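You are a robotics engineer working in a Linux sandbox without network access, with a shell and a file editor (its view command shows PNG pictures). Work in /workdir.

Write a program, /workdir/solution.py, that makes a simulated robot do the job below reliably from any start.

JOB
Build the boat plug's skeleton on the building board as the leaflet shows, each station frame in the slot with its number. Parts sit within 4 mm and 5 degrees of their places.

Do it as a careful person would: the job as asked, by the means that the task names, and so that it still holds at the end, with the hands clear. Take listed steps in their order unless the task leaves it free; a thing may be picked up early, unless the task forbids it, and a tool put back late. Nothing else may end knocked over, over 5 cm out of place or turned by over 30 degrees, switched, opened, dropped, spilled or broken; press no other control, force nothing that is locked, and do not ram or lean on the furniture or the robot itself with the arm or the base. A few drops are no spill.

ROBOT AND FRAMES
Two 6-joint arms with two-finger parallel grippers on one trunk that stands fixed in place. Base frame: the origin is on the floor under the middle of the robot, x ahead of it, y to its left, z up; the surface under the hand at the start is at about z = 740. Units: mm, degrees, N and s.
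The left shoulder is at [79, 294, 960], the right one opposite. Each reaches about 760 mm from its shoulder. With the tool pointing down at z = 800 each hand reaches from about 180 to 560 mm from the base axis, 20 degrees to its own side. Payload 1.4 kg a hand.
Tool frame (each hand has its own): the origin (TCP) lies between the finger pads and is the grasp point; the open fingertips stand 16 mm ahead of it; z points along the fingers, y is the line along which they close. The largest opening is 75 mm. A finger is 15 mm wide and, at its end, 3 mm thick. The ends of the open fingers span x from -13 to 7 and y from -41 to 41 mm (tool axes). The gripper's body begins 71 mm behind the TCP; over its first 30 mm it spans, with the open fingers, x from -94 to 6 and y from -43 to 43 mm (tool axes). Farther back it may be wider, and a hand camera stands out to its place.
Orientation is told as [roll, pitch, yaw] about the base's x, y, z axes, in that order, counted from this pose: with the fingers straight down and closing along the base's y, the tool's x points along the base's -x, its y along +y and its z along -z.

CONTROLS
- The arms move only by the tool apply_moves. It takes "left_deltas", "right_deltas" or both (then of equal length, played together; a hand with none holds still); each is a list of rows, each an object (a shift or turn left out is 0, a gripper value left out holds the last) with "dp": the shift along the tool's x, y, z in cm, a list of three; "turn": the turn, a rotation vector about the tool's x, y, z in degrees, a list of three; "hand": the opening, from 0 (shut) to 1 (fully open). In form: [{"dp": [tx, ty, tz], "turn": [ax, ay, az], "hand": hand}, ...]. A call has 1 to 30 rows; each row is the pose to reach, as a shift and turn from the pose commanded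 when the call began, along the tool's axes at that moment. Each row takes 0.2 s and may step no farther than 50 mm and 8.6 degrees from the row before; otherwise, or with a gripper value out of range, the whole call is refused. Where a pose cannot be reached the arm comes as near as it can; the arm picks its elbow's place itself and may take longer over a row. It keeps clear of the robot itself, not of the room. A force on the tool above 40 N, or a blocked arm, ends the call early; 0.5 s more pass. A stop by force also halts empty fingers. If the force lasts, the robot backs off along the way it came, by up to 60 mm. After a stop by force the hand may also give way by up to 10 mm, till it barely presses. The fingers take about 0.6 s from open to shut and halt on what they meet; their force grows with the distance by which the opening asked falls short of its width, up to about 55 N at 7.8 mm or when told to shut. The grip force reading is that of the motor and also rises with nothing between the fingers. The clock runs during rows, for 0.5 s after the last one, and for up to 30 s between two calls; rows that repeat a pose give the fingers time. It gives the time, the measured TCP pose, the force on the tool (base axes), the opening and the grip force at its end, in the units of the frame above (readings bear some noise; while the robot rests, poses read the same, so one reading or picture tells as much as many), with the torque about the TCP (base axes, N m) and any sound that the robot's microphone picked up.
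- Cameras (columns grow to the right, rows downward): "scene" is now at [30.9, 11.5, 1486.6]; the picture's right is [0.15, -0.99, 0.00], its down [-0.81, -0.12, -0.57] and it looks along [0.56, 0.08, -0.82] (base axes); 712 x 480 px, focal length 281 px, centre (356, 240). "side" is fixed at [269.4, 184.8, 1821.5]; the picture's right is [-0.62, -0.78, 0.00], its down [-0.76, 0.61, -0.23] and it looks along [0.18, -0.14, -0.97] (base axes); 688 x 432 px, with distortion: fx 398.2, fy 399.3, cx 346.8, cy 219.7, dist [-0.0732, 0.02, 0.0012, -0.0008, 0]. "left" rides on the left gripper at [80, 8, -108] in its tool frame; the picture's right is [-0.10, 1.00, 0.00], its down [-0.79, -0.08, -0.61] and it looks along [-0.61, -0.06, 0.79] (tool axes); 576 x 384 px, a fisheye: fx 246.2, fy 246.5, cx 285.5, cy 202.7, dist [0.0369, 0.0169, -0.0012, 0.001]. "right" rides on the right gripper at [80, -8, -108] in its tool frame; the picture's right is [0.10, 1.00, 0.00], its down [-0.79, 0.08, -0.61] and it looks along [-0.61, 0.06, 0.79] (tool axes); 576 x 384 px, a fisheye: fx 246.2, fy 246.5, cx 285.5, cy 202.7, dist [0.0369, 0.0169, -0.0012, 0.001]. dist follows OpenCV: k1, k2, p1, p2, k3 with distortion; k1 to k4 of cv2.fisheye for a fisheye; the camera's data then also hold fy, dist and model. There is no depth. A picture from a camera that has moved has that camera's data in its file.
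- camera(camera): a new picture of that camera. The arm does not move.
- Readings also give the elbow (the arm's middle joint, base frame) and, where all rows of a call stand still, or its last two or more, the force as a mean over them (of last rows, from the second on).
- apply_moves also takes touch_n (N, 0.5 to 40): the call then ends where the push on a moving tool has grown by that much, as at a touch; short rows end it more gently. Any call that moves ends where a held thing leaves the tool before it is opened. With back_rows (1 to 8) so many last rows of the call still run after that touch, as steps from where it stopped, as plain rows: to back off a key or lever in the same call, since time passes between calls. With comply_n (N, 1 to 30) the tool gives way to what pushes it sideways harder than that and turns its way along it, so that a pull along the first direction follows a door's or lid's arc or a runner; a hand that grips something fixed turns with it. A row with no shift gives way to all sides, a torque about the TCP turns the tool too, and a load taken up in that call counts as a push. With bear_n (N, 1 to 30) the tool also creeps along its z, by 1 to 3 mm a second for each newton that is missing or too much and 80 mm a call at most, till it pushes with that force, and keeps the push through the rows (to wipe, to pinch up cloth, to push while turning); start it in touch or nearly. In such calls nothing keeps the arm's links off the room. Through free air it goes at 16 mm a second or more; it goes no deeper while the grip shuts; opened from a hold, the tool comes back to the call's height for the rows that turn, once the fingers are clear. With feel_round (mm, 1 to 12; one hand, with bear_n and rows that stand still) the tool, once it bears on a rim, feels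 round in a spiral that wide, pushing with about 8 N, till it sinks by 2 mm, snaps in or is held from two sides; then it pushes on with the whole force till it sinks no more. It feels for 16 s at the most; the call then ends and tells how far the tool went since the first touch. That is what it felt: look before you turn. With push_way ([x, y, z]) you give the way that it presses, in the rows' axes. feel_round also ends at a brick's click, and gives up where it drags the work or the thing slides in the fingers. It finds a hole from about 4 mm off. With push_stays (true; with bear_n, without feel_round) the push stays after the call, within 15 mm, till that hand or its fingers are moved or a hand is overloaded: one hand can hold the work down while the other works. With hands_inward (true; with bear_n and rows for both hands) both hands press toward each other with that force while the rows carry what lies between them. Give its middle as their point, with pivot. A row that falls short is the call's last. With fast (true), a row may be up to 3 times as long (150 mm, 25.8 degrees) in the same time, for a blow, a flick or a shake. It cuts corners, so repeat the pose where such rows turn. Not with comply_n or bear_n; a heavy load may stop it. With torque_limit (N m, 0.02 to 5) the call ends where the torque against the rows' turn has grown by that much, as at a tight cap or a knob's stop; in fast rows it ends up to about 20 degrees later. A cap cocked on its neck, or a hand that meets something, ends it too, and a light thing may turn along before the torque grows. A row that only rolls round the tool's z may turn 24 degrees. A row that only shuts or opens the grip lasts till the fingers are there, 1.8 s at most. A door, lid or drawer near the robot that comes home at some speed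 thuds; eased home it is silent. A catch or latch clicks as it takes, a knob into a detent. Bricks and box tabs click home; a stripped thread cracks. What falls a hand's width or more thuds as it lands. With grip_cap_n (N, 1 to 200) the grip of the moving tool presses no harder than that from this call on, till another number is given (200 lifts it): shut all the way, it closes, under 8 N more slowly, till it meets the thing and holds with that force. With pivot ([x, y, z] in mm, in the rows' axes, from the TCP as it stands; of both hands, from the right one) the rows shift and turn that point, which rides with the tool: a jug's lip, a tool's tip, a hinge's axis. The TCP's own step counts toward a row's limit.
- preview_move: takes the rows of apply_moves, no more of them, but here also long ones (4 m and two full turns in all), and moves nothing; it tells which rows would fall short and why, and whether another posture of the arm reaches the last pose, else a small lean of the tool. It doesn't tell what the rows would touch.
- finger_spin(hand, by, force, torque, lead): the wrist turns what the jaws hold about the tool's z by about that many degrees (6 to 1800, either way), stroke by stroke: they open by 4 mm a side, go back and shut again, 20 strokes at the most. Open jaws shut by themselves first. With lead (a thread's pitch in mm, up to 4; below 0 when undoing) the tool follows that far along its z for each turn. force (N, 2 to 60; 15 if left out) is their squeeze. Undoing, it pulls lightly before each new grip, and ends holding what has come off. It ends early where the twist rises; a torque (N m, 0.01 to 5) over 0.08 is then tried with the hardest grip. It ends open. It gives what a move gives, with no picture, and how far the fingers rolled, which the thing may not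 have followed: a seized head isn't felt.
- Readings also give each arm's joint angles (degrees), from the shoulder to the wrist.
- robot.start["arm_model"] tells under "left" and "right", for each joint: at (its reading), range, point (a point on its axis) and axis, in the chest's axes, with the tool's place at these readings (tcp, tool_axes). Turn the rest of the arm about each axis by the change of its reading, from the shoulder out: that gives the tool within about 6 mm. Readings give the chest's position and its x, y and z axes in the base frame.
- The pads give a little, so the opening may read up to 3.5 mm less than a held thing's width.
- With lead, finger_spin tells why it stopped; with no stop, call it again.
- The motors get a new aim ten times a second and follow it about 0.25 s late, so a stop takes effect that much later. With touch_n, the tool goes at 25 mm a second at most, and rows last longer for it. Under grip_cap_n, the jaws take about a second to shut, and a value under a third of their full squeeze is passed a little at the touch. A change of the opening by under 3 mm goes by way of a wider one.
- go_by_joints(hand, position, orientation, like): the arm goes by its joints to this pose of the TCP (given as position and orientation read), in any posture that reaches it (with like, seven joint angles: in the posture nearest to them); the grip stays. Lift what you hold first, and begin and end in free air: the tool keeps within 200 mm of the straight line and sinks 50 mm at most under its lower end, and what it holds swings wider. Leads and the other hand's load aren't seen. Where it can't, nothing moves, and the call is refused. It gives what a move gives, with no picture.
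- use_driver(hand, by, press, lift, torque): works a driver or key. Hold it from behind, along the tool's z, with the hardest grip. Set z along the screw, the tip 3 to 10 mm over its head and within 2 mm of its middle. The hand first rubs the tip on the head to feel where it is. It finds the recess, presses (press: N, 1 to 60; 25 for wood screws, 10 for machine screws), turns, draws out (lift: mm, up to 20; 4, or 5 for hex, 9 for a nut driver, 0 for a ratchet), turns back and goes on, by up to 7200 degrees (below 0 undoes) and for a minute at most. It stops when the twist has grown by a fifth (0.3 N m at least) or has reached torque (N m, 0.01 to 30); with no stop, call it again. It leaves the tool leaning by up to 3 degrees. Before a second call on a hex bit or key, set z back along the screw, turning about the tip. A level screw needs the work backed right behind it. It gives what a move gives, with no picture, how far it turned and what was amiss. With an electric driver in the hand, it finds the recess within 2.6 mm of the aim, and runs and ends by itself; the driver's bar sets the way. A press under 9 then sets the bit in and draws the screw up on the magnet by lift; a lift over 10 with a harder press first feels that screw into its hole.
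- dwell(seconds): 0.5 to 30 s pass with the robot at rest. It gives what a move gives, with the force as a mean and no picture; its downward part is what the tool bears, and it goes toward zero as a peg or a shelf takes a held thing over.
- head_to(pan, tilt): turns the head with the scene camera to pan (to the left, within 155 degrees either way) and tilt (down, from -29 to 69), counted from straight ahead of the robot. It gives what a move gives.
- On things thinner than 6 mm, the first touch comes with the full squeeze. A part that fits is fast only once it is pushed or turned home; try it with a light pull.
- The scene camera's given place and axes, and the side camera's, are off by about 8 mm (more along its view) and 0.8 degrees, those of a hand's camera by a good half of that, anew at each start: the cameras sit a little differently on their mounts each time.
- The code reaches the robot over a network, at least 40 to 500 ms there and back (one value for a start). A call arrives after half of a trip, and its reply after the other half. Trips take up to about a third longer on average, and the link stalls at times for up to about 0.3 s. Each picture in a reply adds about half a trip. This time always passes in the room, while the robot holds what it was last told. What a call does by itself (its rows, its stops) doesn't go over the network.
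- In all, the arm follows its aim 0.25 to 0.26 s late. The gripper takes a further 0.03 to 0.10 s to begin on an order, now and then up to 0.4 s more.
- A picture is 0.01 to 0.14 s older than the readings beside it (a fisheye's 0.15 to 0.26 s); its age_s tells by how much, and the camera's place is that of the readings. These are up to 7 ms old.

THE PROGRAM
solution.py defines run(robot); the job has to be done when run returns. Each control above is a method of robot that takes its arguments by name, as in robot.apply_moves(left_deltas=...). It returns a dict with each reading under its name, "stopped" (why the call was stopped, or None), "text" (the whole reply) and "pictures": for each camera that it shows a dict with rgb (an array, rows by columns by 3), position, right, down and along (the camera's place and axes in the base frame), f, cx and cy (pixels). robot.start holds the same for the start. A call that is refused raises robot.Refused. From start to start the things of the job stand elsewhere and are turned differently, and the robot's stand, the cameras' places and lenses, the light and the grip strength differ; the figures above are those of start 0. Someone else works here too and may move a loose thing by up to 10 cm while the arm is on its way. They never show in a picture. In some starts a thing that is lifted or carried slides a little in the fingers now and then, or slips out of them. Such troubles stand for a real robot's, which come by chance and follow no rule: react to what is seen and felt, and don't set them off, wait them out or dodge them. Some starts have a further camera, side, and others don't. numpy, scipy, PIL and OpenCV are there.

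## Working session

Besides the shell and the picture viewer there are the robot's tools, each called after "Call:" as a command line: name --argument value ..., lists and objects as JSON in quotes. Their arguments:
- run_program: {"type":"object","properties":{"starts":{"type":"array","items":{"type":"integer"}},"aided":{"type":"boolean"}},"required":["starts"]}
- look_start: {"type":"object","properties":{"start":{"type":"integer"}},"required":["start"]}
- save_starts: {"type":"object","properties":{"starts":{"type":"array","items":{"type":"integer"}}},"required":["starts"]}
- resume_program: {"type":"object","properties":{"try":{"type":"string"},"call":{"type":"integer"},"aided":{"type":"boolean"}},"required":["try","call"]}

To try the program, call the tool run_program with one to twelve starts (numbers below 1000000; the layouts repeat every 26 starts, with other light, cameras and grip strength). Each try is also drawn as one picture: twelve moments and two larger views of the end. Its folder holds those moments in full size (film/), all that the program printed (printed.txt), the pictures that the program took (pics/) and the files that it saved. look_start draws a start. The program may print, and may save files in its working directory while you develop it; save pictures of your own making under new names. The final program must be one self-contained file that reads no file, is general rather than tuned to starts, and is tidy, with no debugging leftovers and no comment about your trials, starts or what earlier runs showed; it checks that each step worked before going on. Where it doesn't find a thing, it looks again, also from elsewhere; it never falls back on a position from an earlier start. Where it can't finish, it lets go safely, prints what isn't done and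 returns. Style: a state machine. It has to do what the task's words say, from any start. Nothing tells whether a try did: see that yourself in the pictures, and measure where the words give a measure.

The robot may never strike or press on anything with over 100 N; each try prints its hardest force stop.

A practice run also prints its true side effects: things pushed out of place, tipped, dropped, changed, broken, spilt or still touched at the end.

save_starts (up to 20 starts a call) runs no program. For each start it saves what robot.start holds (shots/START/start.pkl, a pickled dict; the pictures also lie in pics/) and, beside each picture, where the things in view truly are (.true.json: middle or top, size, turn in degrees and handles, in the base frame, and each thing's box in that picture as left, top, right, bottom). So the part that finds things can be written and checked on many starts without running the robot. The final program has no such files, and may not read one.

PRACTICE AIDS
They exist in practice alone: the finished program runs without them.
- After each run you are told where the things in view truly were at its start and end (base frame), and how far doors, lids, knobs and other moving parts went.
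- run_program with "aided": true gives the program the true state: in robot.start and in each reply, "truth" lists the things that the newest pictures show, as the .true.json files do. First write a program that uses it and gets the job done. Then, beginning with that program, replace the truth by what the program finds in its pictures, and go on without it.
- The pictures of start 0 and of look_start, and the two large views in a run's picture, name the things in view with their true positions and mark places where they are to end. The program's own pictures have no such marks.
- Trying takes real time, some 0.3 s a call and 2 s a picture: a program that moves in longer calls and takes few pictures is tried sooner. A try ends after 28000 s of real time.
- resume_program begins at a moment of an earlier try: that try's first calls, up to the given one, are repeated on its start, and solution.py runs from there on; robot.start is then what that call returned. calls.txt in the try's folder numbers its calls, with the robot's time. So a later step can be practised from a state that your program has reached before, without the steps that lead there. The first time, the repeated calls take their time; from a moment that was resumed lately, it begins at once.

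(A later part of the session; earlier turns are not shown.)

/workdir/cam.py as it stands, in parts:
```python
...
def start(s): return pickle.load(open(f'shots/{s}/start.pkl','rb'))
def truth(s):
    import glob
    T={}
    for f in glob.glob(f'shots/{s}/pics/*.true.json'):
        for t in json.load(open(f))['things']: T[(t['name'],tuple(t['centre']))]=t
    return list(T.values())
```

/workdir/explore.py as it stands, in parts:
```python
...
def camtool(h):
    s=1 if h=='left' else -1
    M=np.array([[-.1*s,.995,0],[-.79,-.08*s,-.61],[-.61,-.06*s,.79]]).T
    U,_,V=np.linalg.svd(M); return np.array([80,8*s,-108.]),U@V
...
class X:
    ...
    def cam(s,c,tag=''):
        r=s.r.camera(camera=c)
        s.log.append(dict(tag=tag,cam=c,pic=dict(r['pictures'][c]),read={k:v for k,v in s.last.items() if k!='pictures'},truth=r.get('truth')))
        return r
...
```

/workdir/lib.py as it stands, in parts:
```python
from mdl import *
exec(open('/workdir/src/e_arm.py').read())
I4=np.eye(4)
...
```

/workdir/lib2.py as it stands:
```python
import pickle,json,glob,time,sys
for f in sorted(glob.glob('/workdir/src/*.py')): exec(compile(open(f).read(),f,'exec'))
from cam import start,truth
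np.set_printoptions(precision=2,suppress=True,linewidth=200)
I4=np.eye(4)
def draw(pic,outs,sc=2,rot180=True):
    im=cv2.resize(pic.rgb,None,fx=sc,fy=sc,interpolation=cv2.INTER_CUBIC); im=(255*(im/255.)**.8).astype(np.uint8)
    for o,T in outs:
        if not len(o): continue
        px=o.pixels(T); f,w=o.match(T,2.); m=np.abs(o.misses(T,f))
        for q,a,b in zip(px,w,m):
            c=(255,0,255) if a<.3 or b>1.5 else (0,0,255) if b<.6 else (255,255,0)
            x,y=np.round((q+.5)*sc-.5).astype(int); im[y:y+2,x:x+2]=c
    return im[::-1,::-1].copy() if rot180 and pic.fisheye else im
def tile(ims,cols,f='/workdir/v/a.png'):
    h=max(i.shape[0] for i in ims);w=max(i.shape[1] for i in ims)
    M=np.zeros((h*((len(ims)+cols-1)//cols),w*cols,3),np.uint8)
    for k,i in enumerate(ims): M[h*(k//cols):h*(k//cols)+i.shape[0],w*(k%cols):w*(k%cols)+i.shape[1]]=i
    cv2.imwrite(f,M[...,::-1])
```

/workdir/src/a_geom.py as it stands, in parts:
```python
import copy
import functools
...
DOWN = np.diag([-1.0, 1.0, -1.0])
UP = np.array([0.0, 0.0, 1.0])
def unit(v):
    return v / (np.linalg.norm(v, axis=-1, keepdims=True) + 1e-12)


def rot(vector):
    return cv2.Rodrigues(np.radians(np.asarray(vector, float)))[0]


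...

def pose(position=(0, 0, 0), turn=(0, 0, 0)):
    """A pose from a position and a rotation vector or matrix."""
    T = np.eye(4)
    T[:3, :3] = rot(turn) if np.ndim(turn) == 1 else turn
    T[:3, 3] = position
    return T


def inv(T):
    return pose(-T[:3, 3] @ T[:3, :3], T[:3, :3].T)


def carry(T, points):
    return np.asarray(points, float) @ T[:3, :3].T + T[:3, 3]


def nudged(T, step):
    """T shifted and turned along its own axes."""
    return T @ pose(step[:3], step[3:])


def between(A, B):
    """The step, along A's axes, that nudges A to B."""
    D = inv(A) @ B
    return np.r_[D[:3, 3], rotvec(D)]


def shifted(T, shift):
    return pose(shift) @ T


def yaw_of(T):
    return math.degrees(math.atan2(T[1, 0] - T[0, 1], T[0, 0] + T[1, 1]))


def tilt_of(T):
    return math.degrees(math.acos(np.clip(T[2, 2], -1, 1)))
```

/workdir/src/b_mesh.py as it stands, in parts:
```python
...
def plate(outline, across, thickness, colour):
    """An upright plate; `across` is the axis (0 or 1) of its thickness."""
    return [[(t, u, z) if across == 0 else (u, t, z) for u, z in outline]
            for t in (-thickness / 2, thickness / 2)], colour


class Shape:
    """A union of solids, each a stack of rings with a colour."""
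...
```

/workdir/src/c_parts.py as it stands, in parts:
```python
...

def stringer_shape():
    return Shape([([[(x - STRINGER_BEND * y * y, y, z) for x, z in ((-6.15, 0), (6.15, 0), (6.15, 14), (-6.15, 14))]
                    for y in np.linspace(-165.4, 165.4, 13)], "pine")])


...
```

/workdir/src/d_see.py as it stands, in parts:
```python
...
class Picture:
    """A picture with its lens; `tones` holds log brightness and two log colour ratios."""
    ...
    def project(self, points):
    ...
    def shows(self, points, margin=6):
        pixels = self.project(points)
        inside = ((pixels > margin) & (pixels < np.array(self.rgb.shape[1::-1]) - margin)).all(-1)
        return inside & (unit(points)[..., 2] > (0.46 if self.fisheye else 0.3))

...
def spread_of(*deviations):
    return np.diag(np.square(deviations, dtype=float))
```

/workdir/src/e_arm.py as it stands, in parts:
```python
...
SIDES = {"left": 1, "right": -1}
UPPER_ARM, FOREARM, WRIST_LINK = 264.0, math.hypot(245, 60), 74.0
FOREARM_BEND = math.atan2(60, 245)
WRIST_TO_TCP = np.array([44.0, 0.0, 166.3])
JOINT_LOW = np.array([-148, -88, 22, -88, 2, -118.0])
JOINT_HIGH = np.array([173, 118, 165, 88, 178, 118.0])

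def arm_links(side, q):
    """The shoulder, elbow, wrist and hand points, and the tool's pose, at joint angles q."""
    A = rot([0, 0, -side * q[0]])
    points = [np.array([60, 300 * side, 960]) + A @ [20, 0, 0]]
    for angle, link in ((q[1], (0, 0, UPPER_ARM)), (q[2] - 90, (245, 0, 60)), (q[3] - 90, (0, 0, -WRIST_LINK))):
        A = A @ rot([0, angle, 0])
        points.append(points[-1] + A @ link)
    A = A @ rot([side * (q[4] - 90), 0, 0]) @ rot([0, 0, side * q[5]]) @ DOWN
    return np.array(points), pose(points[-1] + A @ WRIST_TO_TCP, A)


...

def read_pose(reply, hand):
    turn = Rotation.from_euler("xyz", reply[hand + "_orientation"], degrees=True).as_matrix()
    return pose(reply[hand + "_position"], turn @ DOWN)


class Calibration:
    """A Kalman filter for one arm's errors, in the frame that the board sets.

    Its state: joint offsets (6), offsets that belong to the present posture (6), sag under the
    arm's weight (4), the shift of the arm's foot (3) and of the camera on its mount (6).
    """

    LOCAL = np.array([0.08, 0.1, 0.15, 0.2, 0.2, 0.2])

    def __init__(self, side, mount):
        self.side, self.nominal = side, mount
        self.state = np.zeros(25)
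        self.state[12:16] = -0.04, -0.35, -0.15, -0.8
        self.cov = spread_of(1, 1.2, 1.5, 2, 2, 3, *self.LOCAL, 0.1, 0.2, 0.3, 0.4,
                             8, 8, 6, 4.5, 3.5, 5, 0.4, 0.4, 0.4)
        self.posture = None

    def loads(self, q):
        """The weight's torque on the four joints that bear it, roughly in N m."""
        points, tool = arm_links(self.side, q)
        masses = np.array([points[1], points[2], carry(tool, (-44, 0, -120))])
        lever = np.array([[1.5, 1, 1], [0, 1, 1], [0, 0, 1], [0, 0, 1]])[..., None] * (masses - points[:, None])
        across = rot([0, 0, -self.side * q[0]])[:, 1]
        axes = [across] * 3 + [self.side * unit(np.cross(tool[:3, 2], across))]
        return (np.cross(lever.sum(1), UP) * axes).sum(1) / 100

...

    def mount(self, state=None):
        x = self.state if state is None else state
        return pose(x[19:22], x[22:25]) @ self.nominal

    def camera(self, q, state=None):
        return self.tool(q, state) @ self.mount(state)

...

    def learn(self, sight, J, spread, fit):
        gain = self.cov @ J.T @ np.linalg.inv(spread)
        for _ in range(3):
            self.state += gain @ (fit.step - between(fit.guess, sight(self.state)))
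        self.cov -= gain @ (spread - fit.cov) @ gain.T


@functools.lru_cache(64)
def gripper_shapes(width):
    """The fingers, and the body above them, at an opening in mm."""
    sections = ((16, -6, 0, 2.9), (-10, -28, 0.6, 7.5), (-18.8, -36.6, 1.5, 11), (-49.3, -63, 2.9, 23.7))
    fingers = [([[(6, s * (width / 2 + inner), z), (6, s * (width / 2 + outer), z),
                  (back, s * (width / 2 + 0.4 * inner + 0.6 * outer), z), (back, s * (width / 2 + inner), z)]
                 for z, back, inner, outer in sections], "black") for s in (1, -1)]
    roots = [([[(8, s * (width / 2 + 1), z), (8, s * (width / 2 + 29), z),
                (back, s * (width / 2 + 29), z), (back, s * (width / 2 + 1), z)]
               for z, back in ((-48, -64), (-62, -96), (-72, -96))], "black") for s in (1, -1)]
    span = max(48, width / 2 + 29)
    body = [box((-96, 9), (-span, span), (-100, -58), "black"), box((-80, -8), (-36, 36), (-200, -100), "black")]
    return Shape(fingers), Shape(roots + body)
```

```bash
cd /workdir && cat > src/f_find.py <<'EOF'
# ---------------------------------------------------------------------------
# Finding things on the table by colour and silhouette
# ---------------------------------------------------------------------------

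CELL = 2.0
GRID_CORNER, GRID_SIZE = np.array([-20.0, -800.0]), (500, 800)
GRID = np.dstack([np.moveaxis(np.indices(GRID_SIZE), 0, -1) * CELL + GRID_CORNER, np.full(GRID_SIZE, TABLE)])
HUES = {"wood": (-7, 32, 0.14), "red": (-50, -10, 0.22), "green": (98, 150, 0.17), "blue": (165, 205, 0.25)}


def cells(points):
    index = np.round((points[..., :2] - GRID_CORNER) / CELL).astype(int)
    return np.clip(index[..., 0], 0, GRID_SIZE[0] - 1), np.clip(index[..., 1], 0, GRID_SIZE[1] - 1)


def grown(image, radius):
    return cv2.dilate(image, np.ones((2 * int(radius / CELL) + 1,) * 2, np.uint8))


def resting(shape, attitude, x, y, yaw):
    """The pose of a shape that lies on the table with its middle over (x, y)."""
    R = rot([0, 0, yaw]) @ attitude
    middle = R @ shape.middle
    return pose((x - middle[0], y - middle[1], TABLE - (shape.vertices @ R[2]).min()), R)


def half_turned(shape, T):
    middle = carry(T, shape.middle)
    return pose(middle, (0, 0, 180)) @ shifted(T, -middle)


class TopView:
    """A picture redrawn on the plane of the table, without the known things in it."""

    def __init__(self, picture, camera, known=()):
        self.eye = camera[:3, 3]
        points = carry(inv(camera), GRID)
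        self.tones = cv2.remap(picture.tones, picture.project(points).astype(np.float32), None, cv2.INTER_LINEAR)
        hidden = np.zeros(GRID_SIZE, np.uint8)
        for shape, T in known:
            self.paint(hidden, shape, T)
        self.seen = picture.shows(points, 2) & (grown(hidden, 4) == 0)
        sample = self.tones[self.seen & (np.abs(GRID[..., 0] - 470) < 230) & (np.abs(GRID[..., 1]) < 580)]
        if len(sample) > 100:
            sample = sample[sample[:, 0] > np.percentile(sample[:, 0], 75) - 0.7]
            self.tones -= np.median(sample[sample[:, 1] < np.percentile(sample[:, 1], 70)], 0)
        self.tint = np.hypot(self.tones[..., 1], self.tones[..., 2])
        self.hue = (np.degrees(np.arctan2(self.tones[..., 2], self.tones[..., 1])) + 90) % 360 - 90
        self.seen &= (self.tones[..., 0] > -0.6) | (self.tint > 0.25)

    def paint(self, mask, shape, T, corner=(0, 0)):
        V = carry(T, shape.vertices)
        spots = self.eye + (V - self.eye) * (self.eye[2] - TABLE) / np.maximum(self.eye[2] - V[:, 2:], 10)
        spots = np.round(8 * ((spots[:, :2] - GRID_CORNER) / CELL - corner)[:, ::-1]).astype(np.int32)
        facing = ((shape.anchors - carry(inv(T), self.eye)) * shape.normals).sum(1) < 0
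        for triangle in spots[shape.triangles[facing[shape.triangles[:, 3]], :3]]:
            cv2.fillConvexPoly(mask, triangle, 1, shift=3)
        return mask

    def blobs(self, colour, least):
        low, high, tint = HUES[colour]
        tint = np.where(self.tones[..., 0] > 0.25, 0.6 * tint, tint - 0.1 * np.minimum(self.tones[..., 0], 0))
        mask = (self.seen & (self.tint > tint) & (self.hue > low) & (self.hue < high)).astype(np.uint8)
        mask = cv2.morphologyEx(mask, cv2.MORPH_CLOSE, np.ones((3, 3), np.uint8))
        count, labels, stats, _ = cv2.connectedComponentsWithStats(mask)
        return [np.argwhere(labels == n) for n in range(1, count) if stats[n, 4] * CELL ** 2 >= least]

    def candidates(self, shape, colour, attitudes=(np.eye(3),), most=4):
        """Poses of the shape on the table that explain a blob of its colour: (overlap, pose), best first."""
        size = np.sort(shape.high - shape.low)
        found = []
        for blob in self.blobs(colour, 0.3 * size[0] * size[2] * min(1, 20 / size[0])):
            middle = blob.mean(0)
            spreads, axes = np.linalg.eigh(np.cov(blob.T))
            if not 0.06 * size[2] < CELL * math.sqrt(spreads[1]) < size[2]:
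                continue
            corner = np.maximum(blob.min(0) - int(size[2] / 3), 0)
            seen = self.seen[tuple(slice(a, b) for a, b in zip(corner, blob.max(0) + int(size[2] / 3)))]
            wanted = np.zeros(seen.shape, bool)
            wanted[tuple((blob - corner).T)] = True
            lengthwise = math.degrees(math.atan2(axes[1, 1], axes[0, 1]))
            for attitude in attitudes:
                span = np.ptp(shape.vertices @ attitude.T, axis=0)
                for turn in range(0, 360, 180 if size[2] > 250 else 20):
                    yaw = lengthwise + turn - 90 * (span[1] > span[0])
                    spot = GRID_CORNER + CELL * middle
                    spot += (self.eye[:2] - spot) * span[2] / 2 / (self.eye[2] - TABLE)
                    for _ in range(3):
                        T = resting(shape, attitude, *spot, yaw)
                        drawn = (self.paint(np.zeros(seen.shape, np.uint8), shape, T, corner) > 0) & (seen | wanted)
                        if not drawn.any():
                            break
                        spot = spot + 0.85 * CELL * (middle - corner - np.argwhere(drawn).mean(0))
                    found.append(((drawn & wanted).sum() / (drawn | wanted).sum(), T))
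        return [f for f in sorted(found, key=lambda f: -f[0])[:most] if f[0] > 0.35]


def table_spread(T, shift, yaw, lift=0.3, tilt=0.3):
    """The spread, along T's own axes, of a thing that rests on something level."""
    axes = np.kron(np.eye(2), T[:3, :3].T)
    return axes @ spread_of(shift, shift, lift, tilt, tilt, yaw) @ axes.T


def spread_at(spread, T):
    """The spread of a frame, told for the pose T that rides in it."""
    J = np.array([between(T, nudged(np.eye(4), 0.01 * e) @ T) for e in np.eye(6)]).T / 0.01
    return J @ spread @ J.T


def levelled(T, height=TABLE):
    return pose((T[0, 3], T[1, 3], height), (0, 0, yaw_of(T)))


EOF
cat > t9.py <<'EOF'
from lib2 import *
ims=[]
RS=Shape([plate([(70,0),(70,55),(40,82),(-40,82),(-70,55),(-70,0)],1,112,'brown')])
for s in map(int,sys.argv[1:]):
    t0=time.time()
    p=Picture(start(s)['pictures']['scene']); tr=truth(s)
    f=[t for t in tr if 'fifth' in t['name']][0]; X0,off=f['centre'][0],f['centre'][1]+295
    tv=TopView(p,p.told); fits=[]
    for iou,T in tv.candidates(BOARD,'wood',most=2):
        g=inv(p.told)@T; S=table_spread(T,12,2)+spread_at(spread_of(5,5,9,.6,.6,.6),g)
        f=Fit(p,[(BOARD,I4)],g,S,[],g[:3,2],2); fits.append((f.score,iou,f))
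    if not fits: print(s,'no board'); continue
    sc,iou,f=max(fits,key=lambda a:a[0]); W=p.told@f.pose
    print(s,'board',[(round(a,2),round(b,2)) for a,b,_ in fits],W[:3,3]-(X0,off,740),round(yaw_of(W),2),round(tilt_of(W),2))
    W=pose((X0,off,740)); cam=W@inv(f.pose); outs=[(f.outline,f.pose)]
    known=[(BOARD,W)]; tv=TopView(p,cam,known); oth=[(a,inv(cam)@b) for a,b in known]; up=inv(cam)[:3,2]
    g=inv(cam)@W@pose((150,0,0),(0,0,0))
    f=Fit(p,[(LEAFLET,I4)],g,spread_of(40,80,1,.5,.5,10),oth,up); outs.append((f.outline,f.pose)); print('   leaf',round(f.score,2),between(g,f.pose))
    txt=''
    for key,shape,col in(('stern',STERN,'green'),('bow',BOW,'green'),('fin',FIN,'red'),('rudder',RUDDER,'blue'),('batten',BATTEN,'red'),('string',STRINGER,'wood')):
        R=[]
        for iou,T in tv.candidates(shape,col):
            f=Fit(p,[(shape,I4)],inv(cam)@T,table_spread(T,4,2 if key in('batten','string') else 10,1.5,.5),oth,up,1.5); R.append((f.score+iou,f.score,iou,f))
        if not R: txt+=f' {key} NONE'; continue
        _,sc,iou,f=max(R,key=lambda r:r[0]); T=cam@f.pose; c=carry(T,shape.middle); outs.append((f.outline,f.pose))
        t=min((t for t in tr if key in t['name']),key=lambda t:np.linalg.norm(t['centre']-c))
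        txt+=f" {key} {sc:.2f}/{iou:.2f} {np.linalg.norm(c-t['centre']):.0f}mm {(yaw_of(T)-t['yaw']-90+180)%360-180:.0f}°"
    print('  ',txt,round(time.time()-t0,1))
    ims.append(draw(p,outs,1))
tile(ims[:6],2)
EOF
python t9.py $(seq 0 25)
```

```text
0 board [(0.93, np.float64(0.97)), (0.87, np.float64(0.97))] [ 6.74 -7.86 -6.69] -0.6 0.05
   leaf 0.95 [ 9.47 -5.    0.37  0.02  0.43 -5.52]
    stern 0.92/0.94 1mm 0° bow 0.92/0.90 1mm -0° fin 1.00/0.92 1mm -0° rudder 0.96/0.79 1mm 0° batten 0.98/0.88 0mm 0° string 0.98/0.95 0mm 0° 0.9
1 board [(0.97, np.float64(0.99)), (0.91, np.float64(0.99))] [  8.65 -11.66  -2.23] 0.33 0.4
   leaf 0.94 [ 21.68 -79.11   0.53   0.14   0.44  -8.49]
    stern 0.96/0.92 1mm -0° bow 0.93/0.91 0mm 0° fin 0.99/0.88 1mm -0° rudder 0.99/0.83 1mm -2° batten 0.97/0.82 1mm 0° string 0.98/0.97 0mm 0° 0.9
2 board [(0.91, np.float64(0.9)), (0.86, np.float64(0.9))] [-4.38  8.74 -9.56] 0.37 0.47
   leaf 0.88 [  26.51 -151.69   -0.26   -0.15    0.63   13.41]
    stern 0.93/0.93 1mm -0° bow 0.88/0.91 2mm 1° fin 0.99/0.89 1mm 1° rudder 1.00/0.82 1mm -1° batten 0.97/0.82 0mm 0° string 0.98/0.95 0mm -0° 0.8
3 board [(0.97, np.float64(0.97)), (0.89, np.float64(0.97))] [-10.01  -6.47  -9.91] -0.53 0.37
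   leaf 0.93 [-26.02  38.86   0.06   0.01   0.97   4.71]
    stern 0.96/0.91 2mm 0° bow 0.90/0.89 1mm 0° fin 0.91/0.87 0mm -0° rudder 0.83/0.65 1mm 1° batten 0.94/0.81 1mm 0° string 0.97/0.93 1mm 0° 0.9
4 board [(0.97, np.float64(0.99)), (0.9, np.float64(0.99))] [12.64 13.17  5.15] 0.35 0.58
   leaf 0.96 [ 41.5   57.52   0.23   0.68   0.57 -10.35]
    stern 0.97/0.93 1mm 0° bow 0.84/0.92 2mm -1° fin 0.99/0.88 1mm 0° rudder 0.99/0.62 1mm 1° batten 0.95/0.85 1mm -0° string 0.98/0.96 1mm -0° 0.8
5 board [(0.79, np.float64(0.81)), (0.76, np.float64(0.81))] [-3.73 -6.55 -8.56] -0.47 0.4
   leaf 0.42 [-2.33  5.07  0.11  0.17  0.01 -0.52]
    stern 0.94/0.91 1mm -0° bow 0.94/0.89 1mm 0° fin 0.99/0.89 1mm -0° rudder 0.99/0.82 1mm -0° batten 0.95/0.81 1mm -0° string 0.98/0.98 1mm 0° 1.0
6 board [(0.94, np.float64(0.98)), (0.88, np.float64(0.98))] [16.87  2.49 13.1 ] 0.13 0.86
   leaf 0.92 [56.25 87.41  0.2   0.24  0.43 -3.72]
    stern 0.93/0.90 1mm -0° bow 0.96/0.85 1mm -0° fin 0.99/0.88 1mm 0° rudder 0.97/0.69 1mm 3° batten 0.98/0.80 1mm -0° string 0.98/0.96 1mm -0° 0.8
7 board [(0.75, np.float64(0.74)), (0.67, np.float64(0.74))] [ 14.46 -14.25 -15.2 ] 0.93 0.47
   leaf 0.74 [ 20.44 -99.76  -0.1   -0.53   0.11   4.99]
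    stern 0.38/0.50 511mm 87° bow 0.68/0.81 1mm -1° fin 0.98/0.84 2mm -0° rudder 0.96/0.77 2mm 2° batten 0.96/0.81 2mm -0° string 0.96/0.91 2mm -1° 0.9
8 board [(0.12, np.float64(0.69)), (0.11, np.float64(0.69))] [425.31 694.2  -13.79] 41.76 0.54
   leaf 0.11 [ 17.96 -12.46   0.02   0.03  -0.    -7.43]
    stern NONE bow NONE fin NONE rudder NONE batten NONE string 0.20/0.42 580mm 114° 0.4
9 board [(0.88, np.float64(0.86)), (0.83, np.float64(0.86))] [-22.96   2.83 -12.37] 0.7 0.59
   leaf 0.92 [-15.04 -93.44   0.05   0.04   0.64  -1.28]
    stern 0.97/0.93 1mm -0° bow 0.97/0.92 1mm -0° fin 0.99/0.85 1mm -0° rudder NONE batten 0.98/0.86 1mm -0° string 0.98/0.97 1mm -0° 0.8
10 board [(0.63, np.float64(0.74)), (0.63, np.float64(0.74))] [ 4.09 63.91 -5.69] -0.18 0.06
   leaf 0.71 [ 0.81 -4.41 -0.37  0.03  0.57 -5.96]
    stern 0.95/0.85 53mm 0° bow 0.38/0.63 671mm 22° fin 0.99/0.83 54mm 0° rudder 0.98/0.65 55mm 0° batten 0.93/0.73 54mm -0° string 0.98/0.95 54mm 1° 1.0
11 board [(0.78, np.float64(0.81)), (0.76, np.float64(0.81))] [ 5.35  3.7  -1.99] -0.78 0.51
   leaf 0.7 [ 40.64 113.91   0.52   0.81  -0.01 -10.47]
    stern 0.93/0.95 2mm -0° bow 0.90/0.86 2mm 1° fin 0.98/0.86 0mm 0° rudder 0.99/0.71 1mm -0° batten 0.97/0.80 1mm 0° string 0.99/0.97 3mm 0° 1.0
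12 board [(0.97, np.float64(0.94)), (0.89, np.float64(0.94))] [ -2.64 -19.74 -15.13] -1.25 0.78
   leaf 0.91 [ 18.86 -45.94  -0.16  -0.12   0.56  13.82]
    stern 0.94/0.91 1mm -0° bow 0.90/0.87 1mm -0° fin 0.99/0.86 1mm 0° rudder 0.99/0.80 0mm 1° batten 0.95/0.86 1mm 0° string 0.98/0.97 0mm -0° 0.9
13 board [(0.96, np.float64(0.96)), (0.88, np.float64(0.96))] [ 12.14 -16.12 -10.75] -0.19 0.46
   leaf 0.94 [ 57.7  -24.26   0.68  -0.18   0.51  -4.76]
    stern 0.97/0.92 1mm -0° bow 0.95/0.90 1mm -1° fin 0.99/0.81 1mm 0° rudder 0.99/0.83 1mm 0° batten 0.95/0.81 1mm -0° string 0.99/0.96 1mm 0° 1.0
14 board [(0.64, np.float64(0.66)), (0.63, np.float64(0.66))] [17.16 50.45 -1.05] -1.06 0.44
   leaf 0.66 [ 11.13 -21.01   0.15   0.79   0.45 -13.37]
    stern 0.34/0.54 800mm 132° bow 0.90/0.85 50mm -0° fin 0.75/0.88 51mm 1° rudder NONE batten 0.90/0.76 52mm 0° string 0.97/0.92 54mm 0° 1.0
15 board [(0.8, np.float64(0.81)), (0.77, np.float64(0.81))] [17.86  1.95 -5.15] 0.03 0.37
   leaf 0.8 [ 43.8  -13.28   0.01  -0.49   0.52  11.  ]
    stern 0.74/0.95 1mm 0° bow 0.84/0.91 1mm -0° fin 0.98/0.80 0mm -0° rudder 0.97/0.77 1mm -1° batten 0.96/0.79 1mm -0° string 0.98/0.97 1mm 0° 1.0
16 board [(0.97, np.float64(0.94)), (0.9, np.float64(0.94))] [ 19.57  -0.58 -21.67] -0.13 0.26
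   leaf 0.86 [-12.    94.68   0.2   -0.18   0.31   6.36]
    stern 0.83/0.92 2mm -0° bow 0.80/0.88 1mm 0° fin 0.92/0.94 2mm 1° rudder 0.67/0.78 9mm 59° batten 0.96/0.79 1mm -0° string 0.98/0.95 1mm -0° 0.9
17 board [(0.8, np.float64(0.76)), (0.76, np.float64(0.76))] [-4.8   2.87 -3.75] -0.82 0.67
   leaf 0.33 [-165.93  132.94    0.4     0.12   -0.15    4.08]
    stern 0.95/0.92 1mm 0° bow 0.88/0.88 1mm 1° fin 0.98/0.89 1mm 0° rudder 0.86/0.75 4mm 8° batten 0.96/0.82 1mm -0° string 0.98/0.96 1mm 0° 1.1
18 board [(0.81, np.float64(0.8)), (0.77, np.float64(0.8))] [ 3.82 -2.12 14.54] 0.14 0.95
   leaf 0.81 [43.56 21.46  0.05 -0.61  0.38  1.84]
    stern 0.55/0.73 1mm 0° bow 0.84/0.91 2mm -1° fin 0.99/0.91 2mm 0° rudder 0.98/0.69 1mm 0° batten 0.97/0.78 1mm -0° string 0.98/0.96 1mm -0° 0.9
19 board [(0.97, np.float64(0.99)), (0.89, np.float64(0.99))] [ 2.68  7.88 -0.64] -0.05 0.42
   leaf 0.95 [ 15.26 -87.78   0.22   0.23   0.6  -14.57]
    stern 0.63/0.86 1mm -0° bow 0.92/0.88 1mm 0° fin 0.97/0.94 1mm 0° rudder 0.93/0.70 1mm 5° batten 0.96/0.79 1mm 0° string 0.98/0.95 0mm 0° 0.9
20 board [(0.5, np.float64(0.64)), (0.52, np.float64(0.64))] [ 3.99 50.23 -0.61] 179.96 0.17
   leaf 0.64 [-55.95  -0.71   0.02  -0.01  -0.05  -5.85]
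    stern 0.97/0.90 675mm -180° bow 0.89/0.90 567mm -180° fin 0.97/0.87 791mm -179° rudder 0.97/0.76 934mm 178° batten 0.62/0.49 230mm -178° string 0.98/0.93 407mm 180° 1.0
21 board [(0.58, np.float64(0.73)), (0.58, np.float64(0.73))] [ 3.62 61.42  7.15] -179.99 0.45
   leaf 0.47 [75.93 -4.54 -0.02 -0.    0.06  0.09]
    stern 0.90/0.95 544mm 180° bow 0.46/0.79 647mm 180° fin 0.97/0.89 850mm 180° rudder 0.89/0.86 882mm 177° batten 0.61/0.56 217mm -179° string 0.98/0.95 382mm 180° 1.0
22 board [(0.92, np.float64(0.96)), (0.86, np.float64(0.96))] [20.25 -7.11  6.24] -0.1 0.77
   leaf 0.96 [ -7.41 -24.07   0.73   0.05   0.15  -7.7 ]
    stern 0.92/0.86 1mm 0° bow 0.92/0.85 2mm -0° fin 0.98/0.87 1mm 1° rudder 0.99/0.78 1mm 1° batten 0.97/0.79 1mm -0° string 0.98/0.98 1mm -0° 0.8
23 board [(0.9, np.float64(0.91)), (0.82, np.float64(0.91))] [  9.66 -14.48  -6.25] 0.62 0.23
   leaf 0.82 [11.55 55.38 -0.6  -0.36  0.83 -2.07]
    stern 0.91/0.94 2mm -1° bow 0.94/0.94 3mm -1° fin 0.99/0.84 1mm -0° rudder 0.99/0.56 2mm -1° batten 0.97/0.81 1mm 0° string 0.98/0.97 3mm -1° 0.9
24 board [(0.07, np.float64(0.79)), (0.02, np.float64(0.79))] [405.18 705.83 -42.19] 54.69 1.63
   leaf 0.0 [0. 0. 0. 0. 0. 0.]
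    stern NONE bow NONE fin NONE rudder NONE batten NONE string 0.30/0.41 522mm 90° 0.5
25 board [(0.96, np.float64(0.95)), (0.89, np.float64(0.95))] [ 9.62  5.58 20.94] -0.08 0.86
   leaf 0.94 [ -5.14 114.17   0.8    0.47   0.27  -0.96]
    stern 0.92/0.93 1mm -0° bow 0.85/0.89 0mm 1° fin 0.96/0.88 1mm 1° rudder 0.78/0.76 2mm -0° batten 0.95/0.80 1mm -0° string 0.98/0.96 2mm -0° 1.0
```

```bash
cd /workdir && python - <<'EOF'
s=open('src/e_arm.py').read()
a=s.index('def arm_links'); b=s.index('def read_pose')
s=s[:a]+'''def about(axis, degrees):
    """Rotation matrices about one of the three axes, for any array of angles."""
    angle = np.radians(degrees)
    i, j = (axis + 1) % 3, (axis + 2) % 3
    R = np.zeros(np.shape(angle) + (3, 3))
    R[..., axis, axis] = 1
    R[..., i, i] = R[..., j, j] = np.cos(angle)
    R[..., j, i] = np.sin(angle)
    R[..., i, j] = -R[..., j, i]
    return R


def arm_links(side, q):
    """The shoulder, elbow, wrist and hand points, and the tool's pose, at joint angles q (..., 6)."""
    A = about(2, -side * q[..., 0])
    points = [A @ (20, 0, 0) + (60, 300 * side, 960)]
    for k, zero, link in ((1, 0, (0, 0, UPPER_ARM)), (2, 90, (245, 0, 60)), (3, 90, (0, 0, -WRIST_LINK))):
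        A = A @ about(1, q[..., k] - zero)
        points.append(points[-1] + A @ link)
    A = A @ about(0, side * (q[..., 4] - 90)) @ about(2, side * q[..., 5]) @ DOWN
    return np.stack(points, -2), pose(points[-1] + A @ WRIST_TO_TCP, A)


def forward(side, q):
    return arm_links(side, q)[1]


def joint_margin(q):
    return np.minimum(q - JOINT_LOW, JOINT_HIGH - q).min(-1)


def joints_for(side, T):
    """Joint angles for tool poses; the elbow comes out overstretched where one is too far."""
    x, y, z = np.moveaxis(T[..., :3, 3] - T[..., :3, :3] @ WRIST_TO_TCP - (60, 300 * side, 960), -1, 0)
    swing = np.arctan2(y, x)
    M = about(2, -np.degrees(swing)) @ T[..., :3, :3] @ DOWN
    pitch = np.arctan2(M[..., 0, 2], M[..., 2, 2])
    out, z = np.hypot(x, y) + WRIST_LINK * np.sin(pitch) - 20, z + WRIST_LINK * np.cos(pitch)
    fold = (out ** 2 + z ** 2 - UPPER_ARM ** 2 - FOREARM ** 2) / (2 * UPPER_ARM * FOREARM)
    elbow = np.arccos(np.clip(fold, -1, 1))
    lean = np.arctan2(out, z) - np.arctan2(FOREARM * np.sin(elbow), UPPER_ARM + FOREARM * np.cos(elbow))
    elbow = elbow + FOREARM_BEND
    return np.degrees(np.stack([-side * swing, lean, elbow, pitch - lean - elbow + math.pi,
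                                math.pi / 2 - side * np.arcsin(np.clip(M[..., 1, 2], -1, 1)),
                                side * np.arctan2(M[..., 1, 0], M[..., 1, 1])], -1))


'''+s[b:]
a=s.index('    def loads'); b=s.index('    def mount')
s=s[:a]+'''    def errors(self, q, state):
        """How far the true joint angles lie from the read ones."""
        points, tool = arm_links(self.side, q)
        masses = np.stack([points[..., 1, :], points[..., 2, :], tool[..., :3, :] @ (-44, 0, -120, 1)], -2)
        levers = self.BORNE @ masses - self.BORNE.sum(1)[:, None] * points
        across = about(2, -self.side * q[..., 0])[..., 1]
        axes = np.stack([across] * 3 + [self.side * unit(np.cross(tool[..., :3, 2], across))], -2)
        torques = (levers[..., 1] * axes[..., 0] - levers[..., 0] * axes[..., 1]) / 100
        return state[:6] + state[6:12] + (state[12:16] * torques) @ np.eye(4, 6, 1)

    def tool(self, q, state=None):
        """The tool's true pose at the read joint angles q."""
        x = self.state if state is None else state
        return shifted(forward(self.side, q + self.errors(q, x)), x[16:19])

    def joints(self, T):
        """The joint readings at which the tool truly has pose T, and how far they are from their limits."""
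        true = joints_for(self.side, shifted(T, -self.state[16:19]))
        q = true - self.errors(true - self.state[:6], self.state)
        return q, np.minimum(joint_margin(q), true[..., 2] - JOINT_LOW[2])

'''+s[b:]
s=s.replace('''    LOCAL = np.array([0.08, 0.1, 0.15, 0.2, 0.2, 0.2])
''','''    LOCAL = np.array([0.08, 0.1, 0.15, 0.2, 0.2, 0.2])
    BORNE = np.array([[1.5, 1, 1], [0, 1, 1], [0, 0, 1], [0, 0, 1]])
''')
s=s.replace("spread_of(1, 1.2, 1.5, 2, 2, 3,","spread_of(1.3, 1.2, 1.5, 2, 2, 3,").replace("8, 8, 6, 4.5","12, 12, 4, 4.5")
a=s.index('    def learn'); b=s.index('@functools')
s=s[:a]+'''    def learn(self, sight, J, spread, fit):
        """Takes in a fit; `spread` also holds the uncertainty of the seen thing's own pose."""
        weight = np.linalg.inv(spread)
        gain = self.cov @ J.T @ weight
        own = J @ gain @ fit.step
        self.state += gain @ fit.step
        for _ in range(2):
            self.state += gain @ (own - between(fit.guess, sight(self.state)))
        self.cov -= gain @ (spread - fit.cov) @ gain.T


'''+s[b:]
s=s.rstrip()+'''


@functools.lru_cache(64)
def gripper_cloud(width):
    """Points on the gripper and its camera, for clearance checks."""
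    fingers, body = gripper_shapes(width)
    camera = Shape([box((64, 98), (-24, 24), (-126, -92), "black"), box((0, 70), (-14, 14), (-135, -115), "black")])
    return np.concatenate([fingers.cloud(5), body.cloud(16), camera.cloud(10)])


'''
open('src/e_arm.py','w').write(s)
s=open('src/a_geom.py').read()
a=s.index('def pose('); b=s.index('def nudged')
s=s[:a]+'''def pose(position=(0, 0, 0), turn=(0, 0, 0)):
    """A pose from a position and a rotation vector or matrix; or a stack of them."""
    T = np.zeros(np.shape(position)[:-1] + (4, 4))
    T[..., :3, :3] = rot(turn) if np.ndim(turn) == 1 else turn
    T[..., :3, 3] = position
    T[..., 3, 3] = 1
    return T


def inv(T):
    return np.linalg.inv(T)


def carry(T, points):
    """Points moved by a pose, or by each of a stack of poses."""
    moved = np.asarray(points, float) @ np.swapaxes(T[..., :3, :3], -1, -2)
    return moved + (T[:3, 3] if T.ndim == 2 else T[..., None, :3, 3])


'''+s[b:]
open('src/a_geom.py','w').write(s)
EOF
cat > src/g_plan.py <<'EOF'
# ---------------------------------------------------------------------------
# Parts, grips and planning
# ---------------------------------------------------------------------------

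X_AXIS, Y_AXIS = np.eye(3)[:2]
PAD = np.array([0.0, 0.0, 9.0])
FULL_OPENING = 75.0
GAPS = (2, 6, 12, 24)
GAP_COSTS = np.array([np.inf, 7, 2.5, 0.5, 0])


class Setback(Exception):
    """Something did not go as planned."""


@dataclasses.dataclass
class Grips:
    """Ways to hold a part: the tool's pose on the part before and after the fingers close."""

    entry: np.ndarray
    hold: np.ndarray
    width: np.ndarray
    opening: np.ndarray
    cost: np.ndarray

    def __getitem__(self, index):
        return Grips(*(field[index] for field in vars(self).values()))

    def __len__(self):
        return len(self.cost)


def grips_at(shape, pinches, angles):
    """Grips round some pinches (point, closing axis, width, cost) that keep the palm off the part."""
    holds, widths, costs = [], [], []
    for (point, axis, width, cost), sign in itertools.product(pinches, (1, -1)):
        R = np.c_[np.cross(sign * axis, -UP), sign * axis, -UP] @ about(1, np.array(angles))
        holds.append(pose(point - R @ PAD, R))
        widths += [float(width)] * len(R)
        costs += [float(cost)] * len(R)
    holds, widths = np.concatenate(holds), np.array(widths)
    x, y, z = np.moveaxis(carry(inv(holds), shape.cloud(10)), -1, 0)
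    touches = (((z < -50) & (x > -102) & (x < 15)) | ((z < -82) & (x > 0) & (x < 108))).any(1)
    return Grips(holds, holds, widths, np.minimum(widths + 22, FULL_OPENING), np.array(costs))[~touches]


def askew(grips, T):
    """Grips that come at a free-standing part a little off square; it turns to the pads as they close."""
    pads = grips.hold[:, :3, :] @ np.r_[PAD, 1]
    upright = np.tile(T[2, :3], (len(grips), 1))
    level = unit(np.cross(grips.hold[:, :3, 1], upright))
    variants = []
    for axes, angle in [(upright, a) for a in (-40, -20, 20, 40)] + [(level, a) for a in (-14, -7, 7, 14)]:
        R = Rotation.from_rotvec(axes * angle, degrees=True).as_matrix()
        entry = pose(pads - (R @ pads[..., None])[..., 0], R) @ grips.hold
        wider = 0.7 * abs(angle) * (axes is upright)
        variants.append(dataclasses.replace(grips, entry=entry, cost=grips.cost + 3 + abs(angle) / 5,
                                            opening=np.minimum(grips.opening + wider, FULL_OPENING)))
    return Grips(*(np.concatenate(field) for field in zip(*(vars(v).values() for v in variants))))


class Part:
    """A part of the kit. `pose` is where it was last seen; `depth` is how far it goes into its seat."""

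    def __init__(self, name, shape, colour, depth, pinches, angles=range(-180, 180, 10)):
        self.name, self.shape, self.colour, self.depth = name, shape, colour, depth
        self.grips = grips_at(shape, pinches, angles)
        self.slender = shape.high[1] > 100
        self.pose, self.slotted, self.seated = None, False, False


def make_parts():
    parts = [Part("bow block", BOW, "green", 17, [((0, -8.1, z), Y_AXIS, 50, 0) for z in (34, 38)]),
             Part("stern block", STERN, "green", 17,
                  [((x, 0, z), Y_AXIS, 30, abs(x) / 10) for x in (0, -20, 20) for z in (36, 44)])]
    for k, shape in enumerate(FRAMES):
        pinches = [((x, 0, z), Y_AXIS, 12, abs(x) / 10) for x in (0, -12, 12, -24, 24, -36, 36) for z in (33, 43)]
        parts.append(Part(f"frame {k + 1}", shape, "wood", 17, pinches))
    stops, leans = np.arange(-124, 125, 4), range(-60, 61, 5)
    pinches = [((-STRINGER_BEND * y * y, y, z), unit(np.array([1, 2 * STRINGER_BEND * y, 0])), 12,
                abs(y) / 20 + (z - 9)) for y in stops for z in (9, 11.5)]
    parts += [Part("stringer", STRINGER, "wood", 31, pinches, leans) for _ in range(2)]
    pinches = [((0, y, z), X_AXIS, 12, abs(y) / 20 + (z - 12) / 3) for y in stops for z in (12, 17) if abs(y) + 8 * z < 230]
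    return parts + [
        Part("keel batten", BATTEN, "red", 28, pinches, leans),
        Part("rudder", RUDDER, "blue", 12, [((0, y, z), X_AXIS, 12, abs(y) / 8) for y in (3, 8) for z in (18, 26)]),
        Part("fin", FIN, "red", 12, [((0, y, z), X_AXIS, 12, abs(y) / 8) for y in (0, -12, 12, 24) for z in (22, 32)])]


def make_steps(parts, board):
    """The leaflet's steps in their order: the parts that would do, and their place."""
    bow, stern, *frames, first, second, batten, rudder, fin = parts
    notch, keel = SLOT_FLOOR + SIDE_NOTCH, SLOT_FLOOR + KEEL_NOTCH
    steps = [([bow], pose((0, BOW_POCKET, SLOT_FLOOR))), ([stern], pose((0, STERN_POCKET, SLOT_FLOOR))),
             *(([frame], pose((0, y, SLOT_FLOOR))) for frame, y in zip(frames, STATIONS)),
             ([first, second], pose((55.9, -1.3, notch), (0, 0, -2.97))),
             ([first, second], pose((-55.9, -1.3, notch), (0, 0, 182.97))),
             ([batten], pose((0, 0, keel))),
             ([rudder], pose((0, np.mean(RUDDER_PINS), keel + 14))), ([fin], pose((0, np.mean(FIN_PINS), keel + 28)))]
    return [(choice, board @ place) for choice, place in steps]


class Obstacles:
    """Height maps of what stands on the table, grown by each of the gaps."""

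    def __init__(self, things):
        top = np.zeros(GRID_SIZE, np.float32)
        for shape, T in things:
            points = carry(T, shape.cloud(1.5 if shape is not LEAFLET else 4))
            np.maximum.at(top, cells(points), points[:, 2].astype(np.float32))
        self.heights = np.dstack([grown(top, gap) + gap for gap in GAPS])

    def room(self, points, floor=TABLE + 0.9):
        """For each cloud of points, how many of the gaps it keeps."""
        clear = (points[..., 2:] > self.heights[cells(points)]).all(-2).sum(-1)
        return clear * (points[..., 2].min(-1) > floor)


def body_room(points):
    """As Obstacles.room, for the robot's own deck and the feet of its arms."""
    x, y, z = points[..., 0], np.abs(points[..., 1]), points[..., 2]
    deck = np.maximum.reduce([x - 166, y - 436, z - 852])
    feet = np.maximum(np.hypot(x - 60, y - 300) - 62, z - 1040)
    return np.searchsorted(GAPS, np.minimum(deck, feet).min(-1))


def hover_height(part, T, tools):
    """How far the tool rises from a grip to have its tips above the part, or the part out of its seat."""
    top = carry(T, part.shape.vertices)[:, 2].max()
    return np.maximum(top - tools[..., 2, :] @ (0, 0, 16, 1) + 16, part.depth + 14)


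def reach_costs(calibration, part, T, tools):
    """What it costs the arm to come down on these tool poses; infinite where it cannot."""
    lifted = tools.copy()
    lifted[..., 2, 3] += hover_height(part, T, tools)
    margin = np.minimum(calibration.joints(tools)[1], calibration.joints(lifted)[1] + 2)
    lean = np.degrees(np.arccos(np.clip(-tools[..., 2, 2], -1, 1)))
    gaze = np.degrees(np.arccos(np.clip(-(tools @ calibration.nominal)[..., 2, 2], -1, 1)))
    cost = 0.4 * np.maximum(14 - margin, 0) + 0.03 * lean + 0.08 * np.maximum(gaze - 52, 0)
    return np.where((margin > 3) & (lean < 82), cost, np.inf)


def grip_costs(calibration, part, T, tools, openings, obstacles):
    """Reach costs, with those of tight room round the open gripper."""
    cost = reach_costs(calibration, part, T, tools)
    for opening in np.unique(openings[np.isfinite(cost)]):
        cloud = gripper_cloud(opening)
        chosen = np.flatnonzero(np.isfinite(cost) & (openings == opening))
        for some in np.array_split(chosen, 1 + len(chosen) // 200):
            as_read = forward(calibration.side, calibration.joints(tools[some])[0])
            cost[some] += GAP_COSTS[obstacles.room(carry(tools[some], cloud))]
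            cost[some] += GAP_COSTS[body_room(carry(as_read, cloud))] / 2
    return cost


@dataclasses.dataclass
class Plan:
    """One move of a part: to its place, or to a spot on the table from which it can get there."""

    cost: float
    hand: str
    part: Part
    grip: Grips
    target: np.ndarray
    final: bool


class Planner:
    """Chooses the hand and grip for a part and, where one grip will not do, a spot to change grips."""

    RELAY_COST = 14

    def __init__(self, calibrations, part, goal, obstacles, area):
        self.calibrations, self.part, self.goal = calibrations, part, goal
        self.obstacles, self.area = obstacles, area

    def leaving(self, hand, grips, T):
        return grip_costs(self.calibrations[hand], self.part, T, T @ grips.hold,
                          np.minimum(grips.width + 12, FULL_OPENING), self.obstacles)

    def taking(self, hand, grips, T):
        return grips.cost + grip_costs(self.calibrations[hand], self.part, T, T @ grips.entry,
                                       grips.opening, self.obstacles)

    def plan(self, hands=tuple(SIDES)):
        """The cheapest plan from where the part lies, or None."""
        part = self.part
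        best = self.onward({hand: (part.grips, self.taking(hand, part.grips, part.pose)) for hand in hands})
        if (best is None or best.cost > 2.5 * self.RELAY_COST) and not part.slotted:
            grips = askew(part.grips[::3 if part.slender else 1], part.pose)
            other = self.onward({hand: (grips, self.taking(hand, grips, part.pose)) for hand in hands})
            best = min(filter(None, (best, other)), key=lambda p: p.cost, default=None)
        return best

    def onward(self, takings):
        """The cheapest plan that starts with one of these grips, given for each hand with their costs."""
        takings = {hand: (grips[np.isfinite(cost)], cost[np.isfinite(cost)])
                   for hand, (grips, cost) in takings.items() if np.isfinite(cost).any()}
        plans = []
        for hand, (grips, cost) in takings.items():
            cost = cost + self.leaving(hand, grips, self.goal)
            plans.append(Plan(cost.min(), hand, self.part, grips[cost.argmin()], self.goal, True))
        if plans and min(p.cost for p in plans) > self.RELAY_COST + 4:
            plans += self.relays(takings)
        return min((p for p in plans if np.isfinite(p.cost)), key=lambda p: p.cost, default=None)

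    def spots(self):
        """Upright poses of the part on free table, with the cost of tight room."""
        (x0, y0), (x1, y1) = self.area
        shape = self.part.shape
        grid = np.stack(np.meshgrid(np.arange(x0, x1, 10), np.arange(y0, y1, 20), np.arange(0, 360, 15)), -1).reshape(-1, 3)
        poses = pose(np.c_[grid[:, :2], np.full(len(grid), TABLE)], about(2, grid[:, 2] + yaw_of(self.goal)))
        corners = carry(poses, list(itertools.product(*zip(shape.low, shape.high))))[..., :2]
        poses = poses[((corners > (x0, y0)) & (corners < (x1, y1))).all((1, 2))]
        poses = poses[::1 + len(poses) // 6000 * 2 if len(poses) // 6000 not in (1, 4) else 7]
        room = np.concatenate([self.obstacles.room(carry(some, shape.cloud(10)), 0)
                               for some in np.array_split(poses, 20)])
        return poses[room > 1], 1.5 * GAP_COSTS[room[room > 1]]

    @staticmethod
    def shortlist(grips, cost, count=18):
        """The cheapest grips, mixed from those that face one way and the other."""
        facing = np.round(grips.hold[:, :3, 1] * 0.8) @ (1, 3, 9) + 27 * np.round(grips.hold[:, :3, 2] * 1.3) @ (1, 5, 25)
        order = np.argsort(cost)
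        rank = np.array([np.sum(facing[order[:n]] == facing[k]) for n, k in enumerate(order[:600])])
        chosen = order[:600][np.argsort(cost[order[:600]] + 0.8 * rank)[:count]]
        chosen = chosen[np.isfinite(cost[chosen])]
        return grips[chosen], cost[chosen]

    def relays(self, takings):
        part, (spots, spot_cost) = self.part, self.spots()
        firsts = {hand: self.shortlist(*taking) for hand, taking in takings.items()}
        seconds = {hand: self.shortlist(part.grips, part.grips.cost + self.leaving(hand, part.grips, self.goal))
                   for hand in SIDES}
        seconds = {hand: choice for hand, choice in seconds.items() if len(choice[1])}
        if not seconds or not len(spots):
            return []
        rough = spot_cost + sum(
            np.min([(cost + reach_costs(self.calibrations[hand], part, spots[0], spots[:, None] @ grips.hold)).min(1)
                    for hand, (grips, cost) in choices.items()], 0) for choices in (firsts, seconds))
        plans = []
        for n in np.argsort(rough)[:60]:
            if not np.isfinite(rough[n]) or (plans and rough[n] + self.RELAY_COST > min(p.cost for p in plans)):
                break
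            rest = min((cost - grips.cost + self.taking(hand, grips, spots[n])).min()
                       for hand, (grips, cost) in seconds.items())
            for hand, (grips, cost) in firsts.items():
                cost = cost + self.leaving(hand, grips, spots[n]) + rest + spot_cost[n] + self.RELAY_COST
                plans.append(Plan(cost.min(), hand, part, grips[cost.argmin()], spots[n], False))
        return plans


EOF
sed -i 's/^import copy$/import copy\nimport dataclasses/' src/a_geom.py
cat > t10.py <<'EOF'
from lib2 import *
import explore as ex
t0=time.time(); parts=make_parts(); print(time.time()-t0,[len(p.grips) for p in parts],len(gripper_cloud(34.)))
def world(s):
    tr=truth(s); f=[t for t in tr if 'fifth' in t['name']][0]; X0,off=f['centre'][0],f['centre'][1]+295
    W=pose((X0,off,740))
    for p in parts: p.pose=None;p.slotted=False
    for k,y in {2:295,6:345,4:395,5:-295,1:-345,3:-395}.items(): parts[k+1].pose=W@pose((0,y,9)); parts[k+1].slotted=True
    for key,idx in(('bow',[0]),('stern',[1]),('string',[8,9]),('batten',[10]),('rudder',[11]),('fin',[12])):
        for i,t in zip(idx,[t for t in tr if key in t['name']]): parts[i].pose=resting(parts[i].shape,np.eye(3),*t['centre'][:2],t['yaw']+90)
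    return W,[(BOARD,W),(RACK,W@pose((0,345,0))),(RACK,W@pose((0,-345,0))),(LEAFLET,W@pose((160,-60,0)))]
def desc(T):
    e=Rotation.from_matrix(T[:3,:3]@DOWN).as_euler('xyz',degrees=True); return f'{T[:3,3].round().astype(int)}{e.round().astype(int)}'
if __name__=='__main__':
  for s in map(int,sys.argv[1:]):
    W,fixed=world(s); C={h:Calibration(SIDES[h],pose(*ex.camtool(h))) for h in SIDES}
    P=np.concatenate([carry(T,sh.vertices) for sh,T in fixed[:3]+[(p.shape,p.pose) for p in parts]])[:,:2]; area=(P.min(0),(W[0,3]+60,P[:,1].max()))
    print('start',s,W[:2,3]); done=[]
    for choice,goal in make_steps(parts,W):
        for rep in range(3):
            t0=time.time(); plans=[]
            for p in choice:
                if p in done: continue
                ob=Obstacles(fixed+[(o.shape,o.pose) for o in parts if o is not p]); plans.append(Planner(C,p,goal,ob,area).plan())
            pl=min(filter(None,plans),key=lambda p:p.cost,default=None)
            if pl is None: print('  ',choice[0].name,'NO PLAN'); choice[0].pose=goal; break
            if len(sys.argv)<4 or pl.cost>14 or not pl.final: print('  ',pl.part.name,pl.hand,round(pl.cost,1),'final' if pl.final else 'RELAY',desc(pl.part.pose@pl.grip.entry),desc(pl.target@pl.grip.hold),'skew' if not np.allclose(pl.grip.entry,pl.grip.hold) else '',round(time.time()-t0,1))
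            pl.part.pose=pl.target; pl.part.slotted=False
            if pl.final: done.append(pl.part); break
EOF
python t10.py 0 3
```

```text
0.3189890384674072 [144, 341, 718, 650, 606, 614, 690, 795, 4020, 4020, 3324, 288, 557] 1125
start 0 [540.   0.]
   bow block right 1.1 final [ 278 -296  787][  0 -10 -64] [ 538 -193  804][  0 -10   0]  0.3
   stern block left 1.1 final [371 306 793][  0 -10 -97] [538 183 810][  0 -10   0]  0.1
   frame 1 right 24.9 final [ 532 -345  796][  0 -60   0] [532 135 805][  0 -60   0]  0.2
   frame 2 left 4.4 final [514 295 801][  0 -10   0] [514  81 809][  0 -10   0]  0.1
   frame 3 right 6.5 final [ 524 -395  800][  0 -30   0] [524  27 808][  0 -30   0]  0.1
   frame 4 left 7.7 final [512 395 800][  0 -30   0] [512 -27 808][  0 -30   0]  0.1
   frame 5 right 3.1 final [ 537 -295  800][  0 -20   0] [537 -81 809][  0 -20   0]  0.1
   frame 6 left 13.3 final [497 345 798][  0 -50   0] [ 497 -135  806][  0 -50   0]  0.0
   stringer right 19.2 final [ 370 -112  759][  0 -30  78] [ 578 -113  818][  0 -30  75]  1.4
   stringer left 12.2 final [ 306 -106  758][   0    0 -102] [489 103 816][ 0  0 82]  0.4
   keel batten left 31.6 RELAY [424  94 761][  0 -10 -87] [429 304 761][   0  -10 -105]  0.6
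   keel batten left 11.3 final [397 185 759][  0 -35  75] [540  57 830][  0 -35 -90]  0.4
   rudder left 4.5 final [446 439 767][ 0 10  7] [540 148 851][ 0 10 90]  0.1
   fin right 5.6 final [ 368 -386  780][  0  30 -58] [540 -10 878][  0  30 -90]  0.1
start 3 [440.   0.]
   bow block right 8.5 final [ 220 -337  787][-14   0 -79] [ 440 -193  805][0 0 0] skew 0.1
   stern block left 14.5 RELAY [279 439 793][ 0  0 -7] [291 369 793][ 0  0 90]  0.6
   stern block left 0.5 final [291 369 785][  0   0 -90] [440 183 803][0 0 0]  0.0
   frame 1 right 11.7 final [ 412 -345  800][  0 -30   0] [412 135 808][  0 -30   0]  0.0
   frame 2 left 3.0 final [440 295 801][0 0 0] [440  81 810][0 0 0]  0.0
   frame 3 right 1.6 final [ 438 -395  801][  0 -10   0] [438  27 809][  0 -10   0]  0.0
   frame 4 left 3.6 final [438 395 801][  0 -10   0] [438 -27 809][  0 -10   0]  0.0
   frame 5 right 1.0 final [ 440 -295  801][0 0 0] [440 -81 810][0 0 0]  0.0
   frame 6 left 8.9 final [400 345 800][  0 -30   0] [ 400 -135  808][  0 -30   0]  0.0
   stringer left 13.3 final [293  62 758][  0 -10 -85] [495  64 816][  0 -10 -86]  0.9
   stringer right 26.2 RELAY [216 -37 758][  0 -10  90] [ 261 -224  758][  0 -10  92]  0.8
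   stringer right 9.7 final [ 261 -258  758][  0  -5 -92] [384  46 816][ 0 -5 88]  0.5
   keel batten right 10.3 final [ 332 -114  766][  0 -10  89] [440 -62 836][  0 -10  90]  0.4
   rudder left 3.5 final [207 178 775][ 0 10 26] [440 148 859][ 0 10 90]  0.0
   fin right 16.6 RELAY [ 312 -415  771][  0   0 -70] [ 261 -151  771][  0   0 -75]  0.7
   fin left 2.6 final [ 260 -148  780][  0 -20 -75] [440  -2 879][  0 -20 -90]  0.1
```

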